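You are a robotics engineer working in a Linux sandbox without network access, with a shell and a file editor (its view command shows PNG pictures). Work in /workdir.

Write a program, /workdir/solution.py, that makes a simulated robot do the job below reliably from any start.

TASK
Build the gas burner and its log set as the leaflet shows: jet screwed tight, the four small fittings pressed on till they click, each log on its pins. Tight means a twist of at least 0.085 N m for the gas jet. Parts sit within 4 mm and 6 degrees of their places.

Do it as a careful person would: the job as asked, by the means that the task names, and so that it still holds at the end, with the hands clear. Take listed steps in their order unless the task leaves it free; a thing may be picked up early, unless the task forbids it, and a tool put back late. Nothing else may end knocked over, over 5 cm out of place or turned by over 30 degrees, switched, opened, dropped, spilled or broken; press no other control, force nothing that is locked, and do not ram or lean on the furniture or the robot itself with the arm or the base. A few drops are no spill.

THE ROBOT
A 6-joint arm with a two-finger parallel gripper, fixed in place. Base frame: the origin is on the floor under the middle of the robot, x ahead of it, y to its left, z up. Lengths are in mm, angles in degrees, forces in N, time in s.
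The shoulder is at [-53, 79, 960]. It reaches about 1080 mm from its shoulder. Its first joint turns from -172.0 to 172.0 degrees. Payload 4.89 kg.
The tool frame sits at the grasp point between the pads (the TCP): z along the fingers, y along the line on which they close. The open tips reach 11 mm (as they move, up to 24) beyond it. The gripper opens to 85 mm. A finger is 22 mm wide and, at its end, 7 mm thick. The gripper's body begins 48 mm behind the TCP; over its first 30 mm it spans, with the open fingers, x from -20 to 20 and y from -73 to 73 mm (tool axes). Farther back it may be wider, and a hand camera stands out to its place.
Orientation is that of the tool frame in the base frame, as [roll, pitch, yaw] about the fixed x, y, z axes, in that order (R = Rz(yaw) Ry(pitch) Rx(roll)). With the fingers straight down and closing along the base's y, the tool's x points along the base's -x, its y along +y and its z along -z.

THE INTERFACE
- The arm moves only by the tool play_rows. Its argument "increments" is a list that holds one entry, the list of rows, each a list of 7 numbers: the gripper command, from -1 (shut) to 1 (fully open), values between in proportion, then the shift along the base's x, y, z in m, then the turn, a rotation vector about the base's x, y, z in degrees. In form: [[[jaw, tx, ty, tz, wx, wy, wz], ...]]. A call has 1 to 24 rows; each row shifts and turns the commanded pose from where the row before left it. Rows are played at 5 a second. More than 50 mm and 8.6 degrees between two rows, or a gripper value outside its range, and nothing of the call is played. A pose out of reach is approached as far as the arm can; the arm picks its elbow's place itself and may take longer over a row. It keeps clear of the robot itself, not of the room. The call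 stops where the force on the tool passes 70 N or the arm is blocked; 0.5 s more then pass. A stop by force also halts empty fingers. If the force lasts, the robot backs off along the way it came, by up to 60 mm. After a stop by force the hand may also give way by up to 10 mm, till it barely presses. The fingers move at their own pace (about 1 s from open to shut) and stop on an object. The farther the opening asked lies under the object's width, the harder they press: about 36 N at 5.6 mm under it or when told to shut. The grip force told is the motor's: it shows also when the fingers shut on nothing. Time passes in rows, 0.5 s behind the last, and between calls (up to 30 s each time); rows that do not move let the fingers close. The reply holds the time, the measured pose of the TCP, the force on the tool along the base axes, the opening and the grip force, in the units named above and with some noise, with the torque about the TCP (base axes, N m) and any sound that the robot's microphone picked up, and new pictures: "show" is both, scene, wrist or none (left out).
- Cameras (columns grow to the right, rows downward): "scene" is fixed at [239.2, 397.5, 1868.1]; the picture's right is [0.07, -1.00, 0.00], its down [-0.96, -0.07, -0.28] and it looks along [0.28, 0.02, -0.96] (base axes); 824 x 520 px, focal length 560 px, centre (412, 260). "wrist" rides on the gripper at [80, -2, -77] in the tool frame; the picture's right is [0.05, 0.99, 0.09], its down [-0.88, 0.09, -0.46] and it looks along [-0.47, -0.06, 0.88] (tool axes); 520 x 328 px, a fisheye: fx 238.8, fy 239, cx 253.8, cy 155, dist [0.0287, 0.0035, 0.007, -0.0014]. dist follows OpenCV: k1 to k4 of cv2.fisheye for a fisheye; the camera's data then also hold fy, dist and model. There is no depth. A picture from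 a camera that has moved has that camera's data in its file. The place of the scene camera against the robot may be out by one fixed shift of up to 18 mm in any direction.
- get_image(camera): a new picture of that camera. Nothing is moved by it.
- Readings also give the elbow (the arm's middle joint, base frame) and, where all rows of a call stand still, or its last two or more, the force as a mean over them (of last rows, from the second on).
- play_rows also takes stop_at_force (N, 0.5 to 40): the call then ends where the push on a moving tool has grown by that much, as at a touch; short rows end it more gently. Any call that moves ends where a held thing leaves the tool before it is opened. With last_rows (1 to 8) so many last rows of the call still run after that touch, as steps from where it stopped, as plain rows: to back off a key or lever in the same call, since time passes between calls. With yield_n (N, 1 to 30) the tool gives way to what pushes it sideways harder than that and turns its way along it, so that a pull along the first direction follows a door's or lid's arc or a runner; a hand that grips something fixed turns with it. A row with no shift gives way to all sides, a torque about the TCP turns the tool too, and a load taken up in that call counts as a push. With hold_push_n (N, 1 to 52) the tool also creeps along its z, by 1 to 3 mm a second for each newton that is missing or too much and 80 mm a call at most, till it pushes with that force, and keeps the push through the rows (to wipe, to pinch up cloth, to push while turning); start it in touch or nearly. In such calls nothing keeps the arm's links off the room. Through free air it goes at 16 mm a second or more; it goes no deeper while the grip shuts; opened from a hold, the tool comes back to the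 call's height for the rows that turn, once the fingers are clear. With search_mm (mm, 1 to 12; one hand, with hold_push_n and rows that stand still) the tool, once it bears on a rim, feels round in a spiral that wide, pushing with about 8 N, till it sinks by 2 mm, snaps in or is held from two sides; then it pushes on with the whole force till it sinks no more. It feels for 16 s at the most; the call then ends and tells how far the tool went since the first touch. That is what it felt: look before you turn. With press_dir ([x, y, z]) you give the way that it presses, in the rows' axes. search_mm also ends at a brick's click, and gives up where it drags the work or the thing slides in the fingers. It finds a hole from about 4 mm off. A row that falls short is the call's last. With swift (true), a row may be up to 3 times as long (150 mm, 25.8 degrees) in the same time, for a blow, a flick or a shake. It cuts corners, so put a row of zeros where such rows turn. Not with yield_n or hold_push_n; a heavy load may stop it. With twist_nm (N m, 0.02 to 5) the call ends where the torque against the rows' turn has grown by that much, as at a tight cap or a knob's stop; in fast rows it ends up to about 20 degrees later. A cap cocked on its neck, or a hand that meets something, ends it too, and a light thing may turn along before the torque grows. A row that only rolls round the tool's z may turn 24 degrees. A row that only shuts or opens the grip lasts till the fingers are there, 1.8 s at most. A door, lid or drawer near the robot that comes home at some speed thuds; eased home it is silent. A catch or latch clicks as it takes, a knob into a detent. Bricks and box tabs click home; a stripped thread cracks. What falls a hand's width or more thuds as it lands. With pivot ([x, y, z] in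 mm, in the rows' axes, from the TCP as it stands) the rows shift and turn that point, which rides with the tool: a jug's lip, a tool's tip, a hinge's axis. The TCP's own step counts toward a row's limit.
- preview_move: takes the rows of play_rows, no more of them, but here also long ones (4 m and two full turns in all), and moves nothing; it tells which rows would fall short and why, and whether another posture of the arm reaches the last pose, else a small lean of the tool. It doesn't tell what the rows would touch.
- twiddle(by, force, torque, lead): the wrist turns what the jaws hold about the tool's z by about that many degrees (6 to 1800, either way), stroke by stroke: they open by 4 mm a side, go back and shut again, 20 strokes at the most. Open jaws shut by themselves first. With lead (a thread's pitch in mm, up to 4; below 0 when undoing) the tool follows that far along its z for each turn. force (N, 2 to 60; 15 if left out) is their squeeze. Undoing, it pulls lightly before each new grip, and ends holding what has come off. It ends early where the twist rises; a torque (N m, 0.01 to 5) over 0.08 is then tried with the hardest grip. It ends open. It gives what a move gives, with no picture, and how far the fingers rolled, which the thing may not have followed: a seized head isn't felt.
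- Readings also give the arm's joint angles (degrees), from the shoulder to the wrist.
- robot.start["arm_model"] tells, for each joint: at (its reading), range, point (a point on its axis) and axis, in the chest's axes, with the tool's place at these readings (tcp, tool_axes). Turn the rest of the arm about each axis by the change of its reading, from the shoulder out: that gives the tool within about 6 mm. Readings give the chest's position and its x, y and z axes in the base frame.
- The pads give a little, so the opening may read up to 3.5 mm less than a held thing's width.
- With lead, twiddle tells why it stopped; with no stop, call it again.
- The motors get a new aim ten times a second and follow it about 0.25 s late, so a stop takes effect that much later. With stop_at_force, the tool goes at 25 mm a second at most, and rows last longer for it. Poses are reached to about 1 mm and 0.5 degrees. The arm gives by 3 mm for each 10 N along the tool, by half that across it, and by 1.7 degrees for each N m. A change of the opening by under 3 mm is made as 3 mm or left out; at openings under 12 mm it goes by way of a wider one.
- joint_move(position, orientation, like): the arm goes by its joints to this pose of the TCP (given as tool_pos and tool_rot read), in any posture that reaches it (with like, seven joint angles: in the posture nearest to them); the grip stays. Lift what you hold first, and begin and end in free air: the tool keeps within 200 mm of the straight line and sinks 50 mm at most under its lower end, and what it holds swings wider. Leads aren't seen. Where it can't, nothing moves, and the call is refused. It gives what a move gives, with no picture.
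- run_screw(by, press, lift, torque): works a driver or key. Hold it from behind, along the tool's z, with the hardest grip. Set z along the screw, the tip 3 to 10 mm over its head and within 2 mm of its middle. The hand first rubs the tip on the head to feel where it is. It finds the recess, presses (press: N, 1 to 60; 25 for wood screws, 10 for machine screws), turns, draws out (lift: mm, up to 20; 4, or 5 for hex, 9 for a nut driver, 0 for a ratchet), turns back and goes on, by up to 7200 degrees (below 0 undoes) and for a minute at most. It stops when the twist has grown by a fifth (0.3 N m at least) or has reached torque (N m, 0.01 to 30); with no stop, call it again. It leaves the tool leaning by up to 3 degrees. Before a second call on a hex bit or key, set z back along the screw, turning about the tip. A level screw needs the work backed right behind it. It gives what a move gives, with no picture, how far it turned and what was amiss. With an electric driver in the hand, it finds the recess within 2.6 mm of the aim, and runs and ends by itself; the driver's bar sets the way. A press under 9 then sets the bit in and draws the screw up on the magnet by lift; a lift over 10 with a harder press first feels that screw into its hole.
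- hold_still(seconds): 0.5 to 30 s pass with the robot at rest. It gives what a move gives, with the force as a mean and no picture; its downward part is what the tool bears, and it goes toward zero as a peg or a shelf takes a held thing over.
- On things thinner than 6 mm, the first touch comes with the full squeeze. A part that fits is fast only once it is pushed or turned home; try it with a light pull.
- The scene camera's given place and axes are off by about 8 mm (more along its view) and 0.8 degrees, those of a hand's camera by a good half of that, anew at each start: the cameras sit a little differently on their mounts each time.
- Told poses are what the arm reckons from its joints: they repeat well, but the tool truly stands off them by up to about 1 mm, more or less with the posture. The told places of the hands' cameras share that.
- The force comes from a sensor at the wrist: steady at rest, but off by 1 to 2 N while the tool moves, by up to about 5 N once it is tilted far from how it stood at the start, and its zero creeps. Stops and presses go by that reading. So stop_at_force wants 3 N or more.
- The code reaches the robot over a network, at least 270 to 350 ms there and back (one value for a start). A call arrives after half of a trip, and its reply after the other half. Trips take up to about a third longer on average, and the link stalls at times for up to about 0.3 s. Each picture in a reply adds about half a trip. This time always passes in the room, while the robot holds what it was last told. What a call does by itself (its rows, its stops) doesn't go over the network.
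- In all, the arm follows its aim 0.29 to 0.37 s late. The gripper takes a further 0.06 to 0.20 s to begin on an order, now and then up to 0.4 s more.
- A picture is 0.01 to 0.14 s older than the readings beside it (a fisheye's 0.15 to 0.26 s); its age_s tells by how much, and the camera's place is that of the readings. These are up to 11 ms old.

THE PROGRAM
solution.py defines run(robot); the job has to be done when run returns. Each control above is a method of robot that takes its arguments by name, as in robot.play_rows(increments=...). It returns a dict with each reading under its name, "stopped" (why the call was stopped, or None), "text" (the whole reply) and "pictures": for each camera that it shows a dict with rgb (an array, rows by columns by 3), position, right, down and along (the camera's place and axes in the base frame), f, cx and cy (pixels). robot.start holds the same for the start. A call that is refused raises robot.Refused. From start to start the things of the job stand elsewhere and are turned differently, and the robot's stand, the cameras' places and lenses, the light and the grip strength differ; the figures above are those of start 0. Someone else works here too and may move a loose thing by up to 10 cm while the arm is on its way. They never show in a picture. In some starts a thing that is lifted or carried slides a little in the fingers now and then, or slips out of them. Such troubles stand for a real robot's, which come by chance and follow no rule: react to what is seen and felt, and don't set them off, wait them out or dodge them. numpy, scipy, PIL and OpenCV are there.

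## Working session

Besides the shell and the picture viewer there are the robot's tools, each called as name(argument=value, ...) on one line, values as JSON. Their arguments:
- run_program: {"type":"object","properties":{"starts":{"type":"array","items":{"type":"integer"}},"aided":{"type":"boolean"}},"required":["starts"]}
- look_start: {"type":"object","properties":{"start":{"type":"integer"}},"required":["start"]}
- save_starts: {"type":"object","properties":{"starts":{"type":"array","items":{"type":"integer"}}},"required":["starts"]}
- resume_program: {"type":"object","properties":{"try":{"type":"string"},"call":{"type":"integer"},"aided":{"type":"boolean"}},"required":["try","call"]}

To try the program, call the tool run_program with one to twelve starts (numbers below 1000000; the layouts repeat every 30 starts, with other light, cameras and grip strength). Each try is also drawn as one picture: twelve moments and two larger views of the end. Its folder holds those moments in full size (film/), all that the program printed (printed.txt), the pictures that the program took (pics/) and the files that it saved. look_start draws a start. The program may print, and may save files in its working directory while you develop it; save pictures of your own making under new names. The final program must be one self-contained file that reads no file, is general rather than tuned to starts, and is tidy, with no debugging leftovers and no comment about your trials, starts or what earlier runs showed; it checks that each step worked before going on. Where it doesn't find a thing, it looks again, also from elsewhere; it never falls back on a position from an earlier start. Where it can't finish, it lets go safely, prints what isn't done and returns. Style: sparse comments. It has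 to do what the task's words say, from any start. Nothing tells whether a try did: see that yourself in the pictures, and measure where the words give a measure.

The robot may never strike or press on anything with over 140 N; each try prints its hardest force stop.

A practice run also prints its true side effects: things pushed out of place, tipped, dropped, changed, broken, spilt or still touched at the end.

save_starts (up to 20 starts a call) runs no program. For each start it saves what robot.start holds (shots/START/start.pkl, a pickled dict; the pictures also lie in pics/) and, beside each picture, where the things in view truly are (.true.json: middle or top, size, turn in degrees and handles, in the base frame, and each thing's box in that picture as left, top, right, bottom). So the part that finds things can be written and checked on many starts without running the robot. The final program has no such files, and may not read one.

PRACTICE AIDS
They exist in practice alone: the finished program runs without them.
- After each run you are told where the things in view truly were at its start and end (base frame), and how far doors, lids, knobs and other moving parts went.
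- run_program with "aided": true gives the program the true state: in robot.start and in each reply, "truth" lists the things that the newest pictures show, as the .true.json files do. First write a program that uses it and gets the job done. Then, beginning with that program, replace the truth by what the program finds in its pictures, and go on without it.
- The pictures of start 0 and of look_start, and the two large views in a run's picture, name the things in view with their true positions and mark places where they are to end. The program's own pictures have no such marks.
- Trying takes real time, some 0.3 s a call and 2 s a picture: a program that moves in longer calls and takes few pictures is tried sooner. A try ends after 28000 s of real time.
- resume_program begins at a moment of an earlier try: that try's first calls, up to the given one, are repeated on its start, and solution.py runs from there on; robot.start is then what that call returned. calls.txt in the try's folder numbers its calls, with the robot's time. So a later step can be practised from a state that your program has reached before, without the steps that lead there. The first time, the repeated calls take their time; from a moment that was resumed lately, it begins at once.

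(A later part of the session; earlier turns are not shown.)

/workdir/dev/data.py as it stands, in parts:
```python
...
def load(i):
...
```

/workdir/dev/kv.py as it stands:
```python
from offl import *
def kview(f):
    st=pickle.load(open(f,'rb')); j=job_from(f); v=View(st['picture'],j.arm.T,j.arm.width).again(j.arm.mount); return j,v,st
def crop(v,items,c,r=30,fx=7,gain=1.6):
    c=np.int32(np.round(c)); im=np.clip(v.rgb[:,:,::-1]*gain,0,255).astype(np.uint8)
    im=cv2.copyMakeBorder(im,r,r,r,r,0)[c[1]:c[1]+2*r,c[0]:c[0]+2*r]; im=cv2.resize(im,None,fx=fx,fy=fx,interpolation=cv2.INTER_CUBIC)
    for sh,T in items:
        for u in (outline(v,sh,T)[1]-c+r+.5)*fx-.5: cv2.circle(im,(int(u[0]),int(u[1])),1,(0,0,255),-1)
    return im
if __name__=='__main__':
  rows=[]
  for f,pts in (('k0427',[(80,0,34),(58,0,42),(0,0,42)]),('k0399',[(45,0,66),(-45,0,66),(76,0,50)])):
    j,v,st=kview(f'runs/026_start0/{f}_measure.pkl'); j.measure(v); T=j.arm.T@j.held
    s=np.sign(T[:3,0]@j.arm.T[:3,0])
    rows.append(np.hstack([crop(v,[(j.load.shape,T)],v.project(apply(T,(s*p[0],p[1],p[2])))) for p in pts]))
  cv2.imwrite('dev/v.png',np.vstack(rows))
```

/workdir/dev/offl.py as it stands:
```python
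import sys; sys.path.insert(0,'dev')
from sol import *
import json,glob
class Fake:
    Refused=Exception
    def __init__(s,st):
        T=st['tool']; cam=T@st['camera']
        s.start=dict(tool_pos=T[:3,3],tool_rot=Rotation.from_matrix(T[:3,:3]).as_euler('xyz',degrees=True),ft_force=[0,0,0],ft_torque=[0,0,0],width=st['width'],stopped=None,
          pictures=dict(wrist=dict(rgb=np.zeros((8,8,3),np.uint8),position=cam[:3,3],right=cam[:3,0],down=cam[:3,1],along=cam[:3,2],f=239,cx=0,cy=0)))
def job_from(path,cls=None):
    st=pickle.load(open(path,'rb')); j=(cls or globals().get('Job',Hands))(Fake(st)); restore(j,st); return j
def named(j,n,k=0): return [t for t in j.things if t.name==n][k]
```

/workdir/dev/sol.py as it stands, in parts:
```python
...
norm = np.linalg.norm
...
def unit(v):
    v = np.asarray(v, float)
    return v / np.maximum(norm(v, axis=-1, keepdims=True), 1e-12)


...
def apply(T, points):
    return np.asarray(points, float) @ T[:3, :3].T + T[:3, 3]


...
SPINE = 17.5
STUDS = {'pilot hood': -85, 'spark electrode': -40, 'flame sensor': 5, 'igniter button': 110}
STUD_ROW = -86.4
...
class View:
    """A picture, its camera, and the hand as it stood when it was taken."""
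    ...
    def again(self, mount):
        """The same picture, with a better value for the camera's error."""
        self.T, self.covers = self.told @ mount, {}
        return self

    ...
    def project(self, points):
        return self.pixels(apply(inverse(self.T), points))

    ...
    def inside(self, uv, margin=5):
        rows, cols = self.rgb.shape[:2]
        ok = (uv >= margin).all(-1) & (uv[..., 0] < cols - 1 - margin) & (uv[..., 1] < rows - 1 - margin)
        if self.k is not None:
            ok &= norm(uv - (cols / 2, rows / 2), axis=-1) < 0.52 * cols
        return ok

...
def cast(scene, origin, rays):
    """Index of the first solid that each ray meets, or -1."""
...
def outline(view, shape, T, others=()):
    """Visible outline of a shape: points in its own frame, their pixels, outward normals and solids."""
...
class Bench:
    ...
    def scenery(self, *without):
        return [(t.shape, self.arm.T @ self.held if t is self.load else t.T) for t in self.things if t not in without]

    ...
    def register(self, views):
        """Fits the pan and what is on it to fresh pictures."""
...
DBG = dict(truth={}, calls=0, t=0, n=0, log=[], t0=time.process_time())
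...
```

View /workdir/dev/v.png

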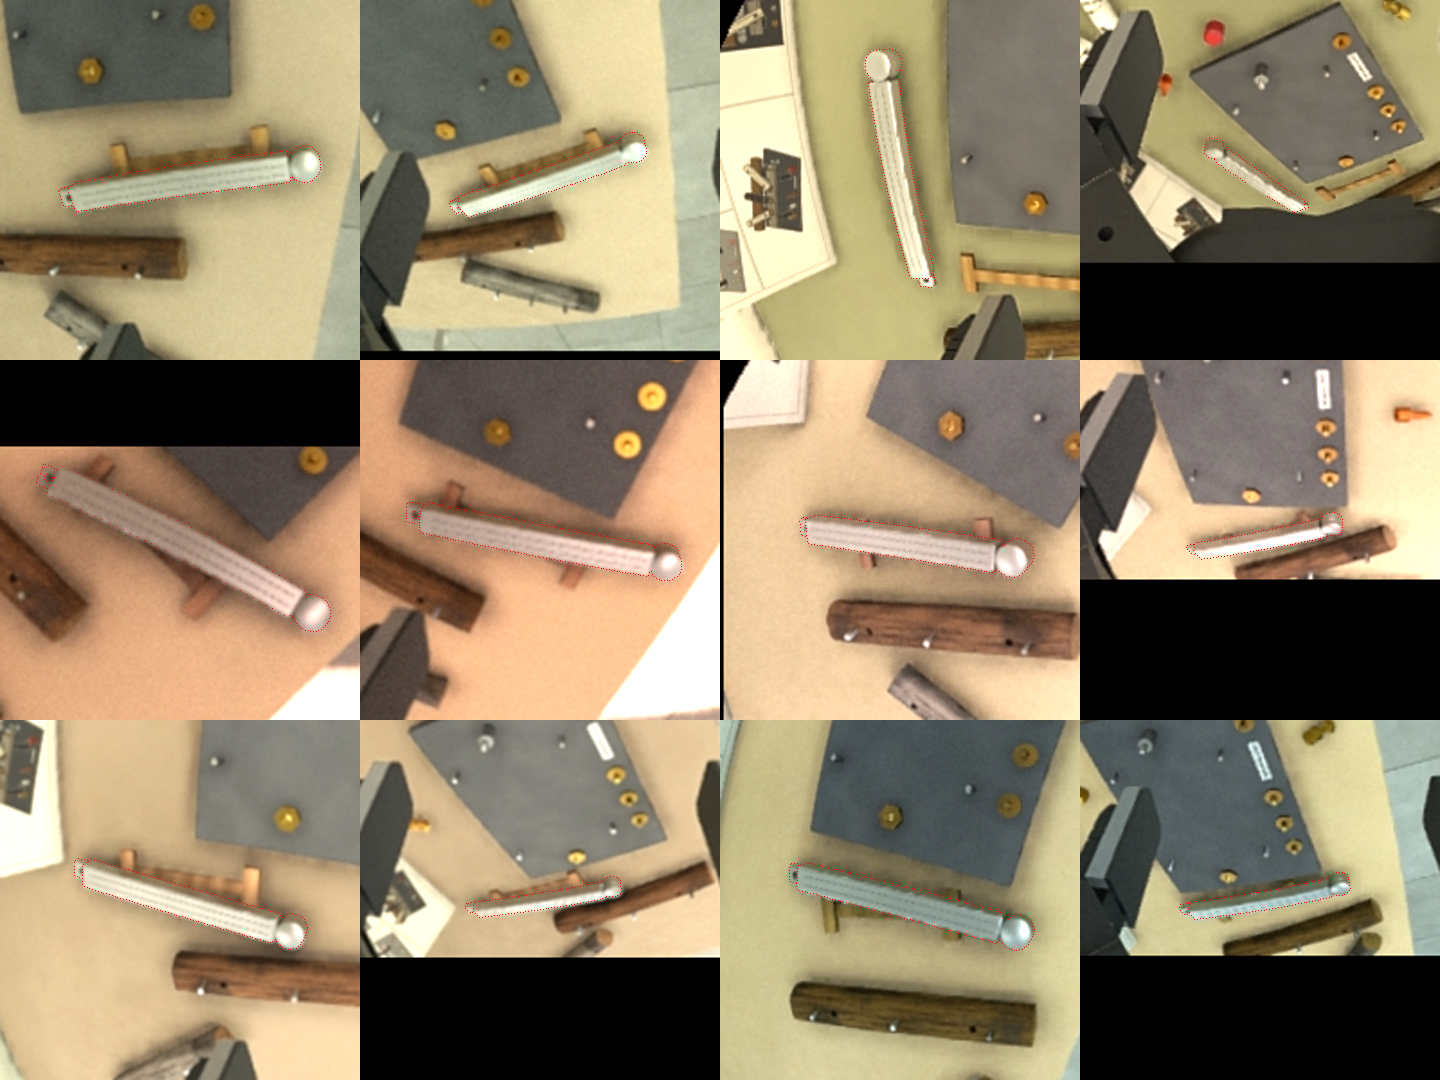

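```bash
cd /workdir; ls runs/027_start0/k* | tr '\n' ' ' | sed 's/runs.027_start0.//g; s/_measure.pkl//g'; ls runs/027_start2/k* | tr '\n' ' ' | sed 's/runs.027_start2.//g; s/_measure.pkl//g'; cat > dev/t.py <<'E'
from kv import *
rows=[]
def row(f,pts,own=()):
    j,v,st=kview(f); j.register([v]); T=j.arm.T@j.held
    return [crop(v,[(j.pan.shape,j.pan.T)],v.project(apply(j.pan.T,p)),20,7) for p in pts]+[crop(v,[(j.load.shape,T)],v.project(apply(T,p)),35,4) for p in own]
a=row('runs/027_start0/k0095_measure.pkl',[(80,SPINE-68,23),(80,SPINE+68,23),(110,STUD_ROW,24)],[(120,0,12),(-122,0,12)])
b=row('runs/027_start2/k0272_measure.pkl',[(80,SPINE-68,23),(122,SPINE,46)],[(0,0,10)])+row('runs/027_start3/k0041_measure.pkl',[(-80,SPINE-68,23),(-80,SPINE+68,23)])
c=row('runs/027_start0/k0117_measure.pkl',[(-80,SPINE-68,23),(-40,STUD_ROW,24),(5,STUD_ROW,24)],[(0,0,18)])+row('runs/027_start3/k0041_measure.pkl',[],[(0,0,10)])
cv2.imwrite('dev/v.png',np.vstack([np.hstack(r) for r in (a,b,c)]))
E
python3 dev/t.py
```

```text
k0040 k0042 k0095 k0098 k0117 k0119 k0121 k0154 k0156 k0160 k0194 k0197 k0201 k0235 k0237 k0240 k0275 k0279 k0300 k0302 k0320 k0323 k0334 k0351 k0355 k0365 k0368 k0385 k0388 k0396 k0399 k0041 k0043 k0094 k0096 k0099 k0120 k0123 k0125 k0162 k0165 k0168 k0199 k0219 k0222 k0224 k0266 k0268 k0272 [95 0s cpu0] register [0.02 0.01 0.05] [ 0.   -0.   -0.01] 0.86
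[367 0s cpu0] register [ 0.  0. -0.] [ 0. -0.  0.] 0.85
[408 0s cpu0] register [-0.   -0.01 -0.01] [-0. -0. -0.] 0.81
[525 0s cpu0] register [ 0.02 -0.01 -0.05] [-0. -0.  0.] 0.89
[566 0s cpu0] register [-0.   -0.01 -0.01] [-0. -0. -0.] 0.81Traceback (most recent call last):
  File "/workdir/dev/t.py", line 9, in <module>
    cv2.imwrite('dev/v.png',np.vstack([np.hstack(r) for r in (a,b,c)]))
                                       ~~~~~~~~~^^^
    return _nx.concatenate(arrs, 1, dtype=dtype, casting=casting)
           ~~~~~~~~~~~~~~~^^^^^^^^^^^^^^^^^^^^^^^^^^^^^^^^^^^^^^^
ValueError: all the input array dimensions except for the concatenation axis must match exactly, but along dimension 0, the array at index 0 has size 280 and the array at index 1 has size 224
```

View /workdir/dev/v.png

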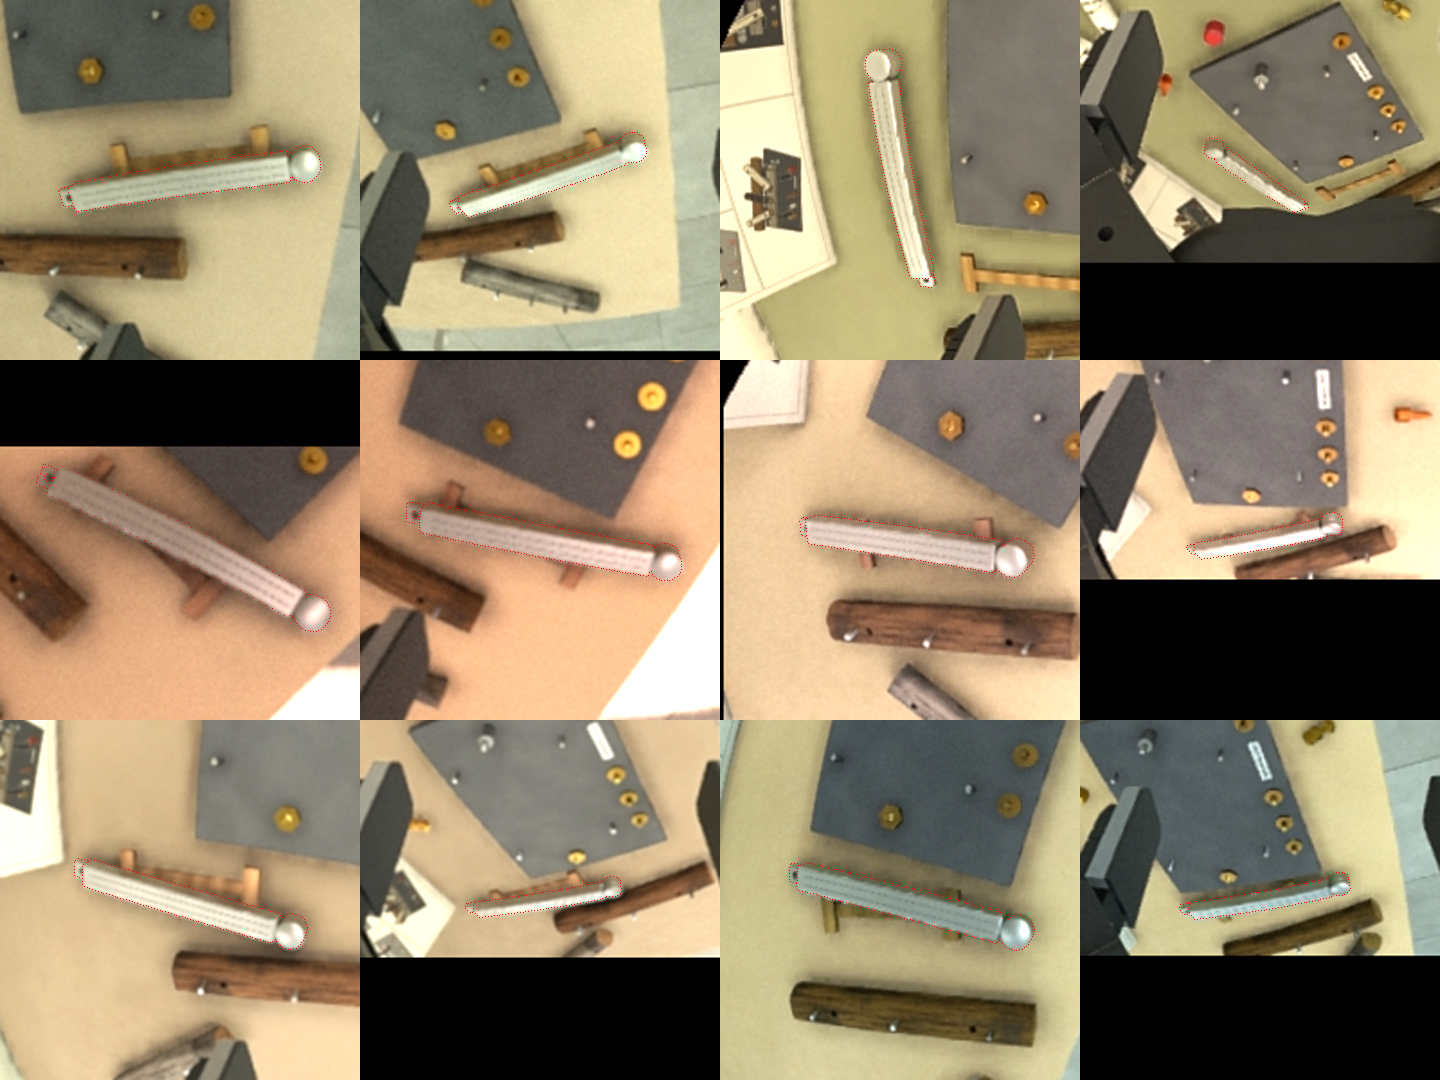

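```bash
cd /workdir; cat > dev/kv.py <<'E'
from offl import *
import sol
def quiet(): sol.note=lambda *a:None
def kview(f):
    st=pickle.load(open(f,'rb')); DBG['calls']=0; j=job_from(f); v=View(st['picture'],j.arm.T,j.arm.width).again(j.arm.mount); return j,v,st
def crop(v,items,c,r=30,size=280,gain=1.5,others=()):
    fx=size/2/r; im=np.clip(v.rgb[:,:,::-1]*gain,0,255).astype(np.uint8)
    im=cv2.warpAffine(im,np.float32([[fx,0,size/2-fx*c[0]],[0,fx,size/2-fx*c[1]]]),(size,size),flags=cv2.INTER_CUBIC)
    for sh,T in items:
        for u in (outline(v,sh,T,others)[1]-c)*fx+size/2: cv2.circle(im,(int(round(u[0])),int(round(u[1]))),1,(0,0,255),-1)
    return im
def sheet(ims,cols):
    ims=list(ims)
    while len(ims)%cols: ims.append(ims[0]*0)
    cv2.imwrite('dev/v.png',np.vstack([np.hstack(ims[k:k+cols]) for k in range(0,len(ims),cols)]))
E
cat > dev/t.py <<'E'
from kv import *
quiet()
feats={'gpin':[(x,SPINE+y,23) for x in(-80,80) for y in(-68,68)],'post':[(122,SPINE,44)],'stud':[(x,STUD_ROW,25) for x in STUDS.values()]}
best={k:[] for k in feats}
for f in sorted(glob.glob('runs/027_start[02]/k0[012]*.pkl')):
    j,v,st=kview(f)
    for k,ps in feats.items():
        for p in ps:
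            w=apply(j.pan.T,p); uv=v.project(w); d=w-v.T[:3,3]
            if v.inside(uv,20) and cast(j.scenery(j.pan)+v.hand,v.T[:3,3],unit(d)[None])[0]<0 and -unit(d)[2]<0.8:
                best[k].append((norm(d),crop(v,[(j.pan.shape,j.pan.T)],uv,14*239/norm(d))))
sheet([x[1] for k in best for x in sorted(best[k],key=lambda x:x[0])[:8:2]],4)
E
python3 dev/t.py && echo ok
```

```text
ok
```

View /workdir/dev/v.png

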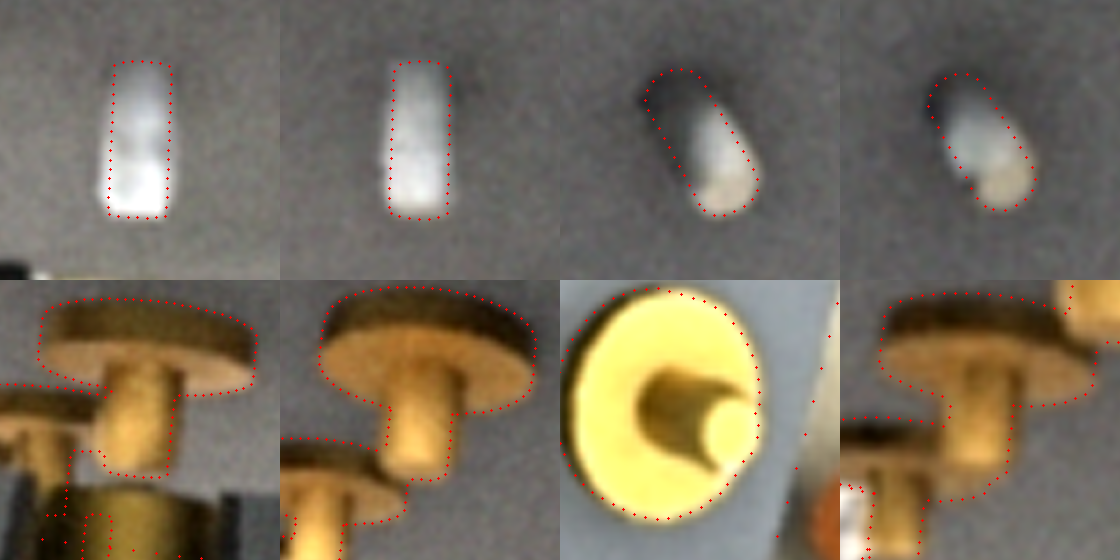

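```bash
cd /workdir; ls; ls dev dev/src; wc -l dev/src/*.py dev/dbg.py; cat dev/build.sh; cat dev/e1.py
```

```text
__pycache__
dev
pics
runs
shots
solution.py
start0
dev:
a.out
b.out
bak
build.sh
cache
crop.py
data.py
dbg.py
dv.py
e1.py
e2.py
ecommon.py
ex1.py
ex2.py
ex3.py
ex4.py
fit.py
geo.py
kv.py
lib0.py
m0.png
m1.png
m2.png
m3.png
m34.png
m4.png
m_bar.py
m_big.py
m_pan.py
m_pan2.py
m_small.py
mj.py
mont.py
offl.py
pan0.pkl
reach.py
sol.py
src
t.out
t.png
t.py
t2.py
t_find.py
t_pan.py
t_plan.py
tail.py
tr.py
v.png
v1.png
view.py

dev/src:
01_geometry.py
02_models.py
03_vision.py
04_finding.py
05_arm.py
06_grasps.py
07_bench.py
08_hands.py
09_job.py
   86 dev/src/01_geometry.py
  177 dev/src/02_models.py
  219 dev/src/03_vision.py
  216 dev/src/04_finding.py
  201 dev/src/05_arm.py
  117 dev/src/06_grasps.py
  158 dev/src/07_bench.py
  157 dev/src/08_hands.py
  118 dev/src/09_job.py
   91 dev/dbg.py
 1540 total
#!/bin/bash
# usage: build.sh [tail.py [state.pkl]] ; build.sh final
cd /workdir
if [ "$1" = final ]; then cat dev/src/*.py | grep -v '#DBG$' > solution.py; exit; fi
cat dev/src/*.py dev/dbg.py > dev/sol.py
cp dev/sol.py solution.py
if [ -n "$2" ]; then python3 -c "import base64,zlib;print('STATE = pickle.loads(zlib.decompress(base64.b64decode(%r)))'%base64.b64encode(zlib.compress(open('$2','rb').read())))" >> solution.py; else echo "STATE = None" >> solution.py; fi
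[ -n "$1" ] && cat $1 >> solution.py
python3 -m py_compile solution.py
def run(robot):
    job = Job(Spy(robot)); arm = job.arm
    try:
        job.survey()
        snapshot(job)
        for place in PLACES:
            job.mount(place)
    finally:
        snapshot(job)
```

```bash
cd /workdir; cat dev/src/01_geometry.py dev/src/02_models.py
```

```text
"""Builds the gas log burner: jet, burner bar, four fittings, two grate bars, five logs.

Lengths are in mm and angles in degrees; a pose is a 4 x 4 matrix in the base frame.
"""
import itertools
from collections import namedtuple
from functools import lru_cache

import cv2
import numpy as np
from scipy.spatial import ConvexHull
from scipy.spatial.transform import Rotation

norm = np.linalg.norm
UP = np.array([0.0, 0.0, 1.0])


class Trouble(Exception):
    """A step did not work."""


# ---------------------------------------------------------------- poses

def unit(v):
    v = np.asarray(v, float)
    return v / np.maximum(norm(v, axis=-1, keepdims=True), 1e-12)


def turn(vector):
    return cv2.Rodrigues(np.radians(np.asarray(vector, float)))[0]


def turn_vector(R):
    return Rotation.from_matrix(R).as_rotvec(degrees=True)


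def rx(a):
    return turn((a, 0, 0))


def ry(a):
    return turn((0, a, 0))


def rz(a):
    return turn((0, 0, a))


def pose(p=(0, 0, 0), R=np.eye(3)):
    T = np.eye(4)
    T[:3, :3], T[:3, 3] = R, p
    return T


def inverse(T):
    return np.linalg.inv(T)


def apply(T, points):
    return np.asarray(points, float) @ T[:3, :3].T + T[:3, 3]


def twist(x):
    return pose(x[:3], turn(x[3:6]))


def shifted(T, d):
    return pose(T[:3, 3] + d, T[:3, :3])


def bearing(v):
    return np.degrees(np.arctan2(v[1], v[0]))


def heading(a):
    return rz(a)[:, 0]


def angle_between(a, b):
    return np.degrees(np.arccos(np.clip(unit(a) @ unit(b), -1, 1)))


def wrap(a, period=360):
    return (a + period / 2) % period - period / 2


# ---------------------------------------------------------------- shapes of the kit

class Solid:
    """A convex piece of one material; trust tells how exact its outline is."""

    def __init__(self, tone, points, trust=1.0):
        self.tone, self.points, self.trust = tone, np.array(points, float), trust
        hull = ConvexHull(self.points)
        self.faces = self.points[hull.simplices]
        distinct = np.unique(np.round(hull.equations, 4), axis=0, return_index=True)[1]
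        self.planes = hull.equations[distinct]
        self.box = np.array([self.points.min(0), self.points.max(0)])
        self.middle = self.box.mean(0)
        self.radius = norm(self.points - self.middle, axis=1).max()


class Shape:
    def __init__(self, *solids):
        self.solids, self.bulk = solids, [s for s in solids if s.tone != 'hole']
        self.points = np.vstack([s.points for s in self.bulk])
        self.box = np.array([self.points.min(0), self.points.max(0)])
        self.middle = self.box.mean(0)
        self.radius = norm(self.points - self.middle, axis=1).max()
        self.boxes = np.array([s.box for s in self.bulk])
        self.tone, self._skin = solids[0].tone, None

    def holds(self, points):
        return np.any([(points @ s.planes[:, :3].T + s.planes[:, 3]).max(-1) < 0 for s in self.bulk], axis=0)

    def skin(self):
        """Points all over the surface."""
        if self._skin is None:
            step = 3.0 if self.radius < 200 else 8.0
            points = []
            for a, b, c in np.vstack([s.faces for s in self.bulk]):
                n = int(max(norm(a - b), norm(b - c), norm(c - a)) / step) + 1
                i, j = np.nonzero(np.add.outer(np.arange(n + 1), np.arange(n + 1)) <= n)
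                points.append(a + np.outer(i / n, b - a) + np.outer(j / n, c - a))
            points = np.vstack(points)
            self._skin = points[np.unique(np.floor(points / step), axis=0, return_index=True)[1]]
        return self._skin


def block(tone, xs, ys, zs):
    return Solid(tone, list(itertools.product(xs, ys, zs)))


def bevelled(tone, xs, ys, zs, bevel, trust=1.0):
    points = np.array(list(itertools.product(xs, ys, zs)))
    inward = bevel * np.sign(points.mean(0) - points)
    return Solid(tone, np.vstack([points + inward * (1 - axis) for axis in np.eye(3)]), trust)


def lathe(tone, profile, at=(0, 0), sides=24):
    angles = (np.arange(sides) + 0.5) * 2 * np.pi / sides
    return Solid(tone, [(at[0] + r * np.cos(a), at[1] + r * np.sin(a), z)
                        for r, z in profile for a in angles])


def rod(tone, r, low, high, at=(0, 0), sides=24):
    return lathe(tone, [(r, low), (r, high)], at, sides)


def pin(low, high, at, r=3.5, tone='pin'):
    return lathe(tone, [(r, low), (r, high - 2.5), (r - 1.2, high)], at, 16)


def log_shape(tone, half, r, axis, top, hole, pins=()):
    angles = np.arange(32) * np.pi / 16
    body = Solid(tone, [(x, r * np.cos(a), np.clip(axis + min(r, 21.4) * np.sin(a), 0, top))
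                        for x in (-half, half) for a in angles], 0.1)
    holes = [rod('hole', 4.15, top - 1, top + 0.1, (x, 0)) for x in (-hole, hole)]
    return Shape(body, *holes, *[pin(top, top + 15, (x, 0)) for x in pins])


def grate_shape():
    solids = [block('iron', (-76.6, 76.6), (-8.7, 8.7), (45.5, 55))]
    for s in (-1, 1):
        solids += [block('iron', (s * 59.3, s * 76.7), (-8.5, 8.5), (5.6, 45.5)),
                   block('iron', (s * 59.3, s * 76.7), (-15.6, 15.6), (0, 5.6)),
                   pin(55, 77.5, (s * 45, 0))]
    return Shape(*solids)


def bar_shape():
    ports = [rod('hole', 0.85, 22.1, 22.25, (x, y), 8) for x in range(-99, 100, 6) for y in (-4.5, 4.5)]
    return Shape(bevelled('shine', (-107.5, 112.9), (-12.7, 12.7), (4.2, 22.2), 1.2, 0.3),
                 lathe('shine', [(14.5, 0), (14.5, 20.4), (10, 22.2)], (-122, 0)),
                 block('steel', (112.9, 130.8), (-8.9, 8.9), (4, 12)),
                 rod('hole', 3.7, 11.5, 12.1, (122, 0)), *ports)


DECK = 16.0
SPINE = 17.5
STUDS = {'pilot hood': -85, 'spark electrode': -40, 'flame sensor': 5, 'igniter button': 110}
STUD_ROW = -86.4


def pan_shape():
    solids = [bevelled('pan', (-154.8, 154.8), (-107.25, 107.25), (4, DECK), 1),
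              block('pan', (-90, 90), (-50, 50), (0, 4)),
              block('label', (29.9, 82.1), (-92, -80.8), (DECK, DECK + 0.3)),
              rod('brass', 12, DECK, 22.2, (-122, SPINE), 6),
              rod('brass', 3.4, 22.2, 30, (-122, SPINE), 12),
              rod('pin', 7.9, DECK, 38, (122, SPINE)),
              rod('pin', 2.8, 38, 50, (122, SPINE), 12)]
    for x in STUDS.values():
        solids += [rod('brass', 10.4, DECK, 20.2, (x, STUD_ROW)),
                   rod('brass', 3, 20.2, 30, (x, STUD_ROW), 12)]
    for x, y in itertools.product((-80, 80), (-68, 68)):
        solids.append(rod('pin', 2.8, DECK, 30, (x, SPINE + y), 12))
    return Shape(*solids)


SHAPES = {
    'burner pan': pan_shape(),
    'leaflet': Shape(Solid('paper', [(x, y, z) for x in (-210, 210)
                                     for y, z in ((0, 0), (135, 265), (138, 263), (4, 0))]),
                     block('card', (-210, 210), (4, 193), (0, 3))),
    'wooden rest': Shape(block('wood', (-62, 62), (-8, 8), (0, 6)),
                         *[block('wood', (s * 62, s * 78), (-25, 25), (0, 8)) for s in (-1, 1)]),
    'gas jet': Shape(rod('brass', 10.3, 0, 12.2, sides=6),
                     lathe('brass', [(6, 12.2), (6, 16), (2.8, 19)])),
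    'burner bar': bar_shape(),
    'pilot hood': Shape(lathe('brass', [(8.3, 0), (8.3, 15.3), (5, 19.2)]),
                        rod('brass', 4.9, 19.2, 27.8),
                        lathe('brass', [(8.8, 27.8), (8.8, 30.4), (2.5, 36)])),
    'spark electrode': Shape(lathe('white', [(8.4, 0), (8.4, 18), (5.4, 28.6)]),
                             rod('pin', 1.1, 28.6, 40, sides=8)),
    'flame sensor': Shape(lathe('copper', [(8.3, 0), (8.3, 14.7), (4.2, 17.7)]),
                          lathe('copper', [(4.2, 17.7), (4.2, 36), (1.8, 44)])),
    'igniter button': Shape(lathe('red', [(11.8, 0), (11.8, 18.2), (9.3, 21.2)])),
    'grate bar': grate_shape(),
    'oak log': log_shape('oak', 139.7, 23, 14.6, 34.2, 80, (-100, 0, 100)),
    'ash log': log_shape('ash', 114.8, 20, 15, 34.2, 80, (-58, 0, 58)),
    'birch log': log_shape('white', 74.6, 14.3, 10.8, 24.2, 49.7),
    'charred log': log_shape('iron', 69.8, 14.4, 10.8, 24.2, 45),
}


class Thing:
    def __init__(self, name, T):
        self.name, self.shape, self.T = name, SHAPES[name], T

    def middle(self):
        return apply(self.T, self.shape.middle)

    def spin(self, angle):
        self.T = pose(self.middle(), rz(angle)) @ pose(-self.middle()) @ self.T


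# ---------------------------------------------------------------- shape of the hand

def tip_reach(width):
    """How far the fingertips reach beyond the TCP."""
    return np.sqrt(57.5 ** 2 - (width / 2 - 5.6) ** 2) - 33


@lru_cache(None)
def hand_boxes(width):
    """Low and high corners of the boxes that fill the hand: four for the fingertips, the camera's last."""
    z, h = tip_reach(width), width / 2
    boxes = []
    for half, inner, outer, back, front in ((11, h, h + 7.5, z - 38, z), (9, h + 7.5, h + 12.5, z - 38, z - 6),
                                            (14, h + 1, h + 32, z - 62, z - 38),
                                            (20, min(h + 1, 8), max(h + 32, 68), -88, z - 62)):
        boxes += [((-half, s * inner, back), (half, s * outer, front)) for s in (-1, 1)]
    boxes += [((-20, -45, -106), (20, 45, -62)), ((-40, -40, -290), (40, 40, -104)),
              ((-60, -21, -125), (-20, 21, -85)), ((40, -20, -132), (102, 20, -82))]
    return np.sort(np.array(boxes, float), axis=1)


@lru_cache(None)
def hand_shape(width):
    return Shape(*[block('hand', *(box + [[-0.8], [0.8]]).T) for box in hand_boxes(width)[:-1]])
```

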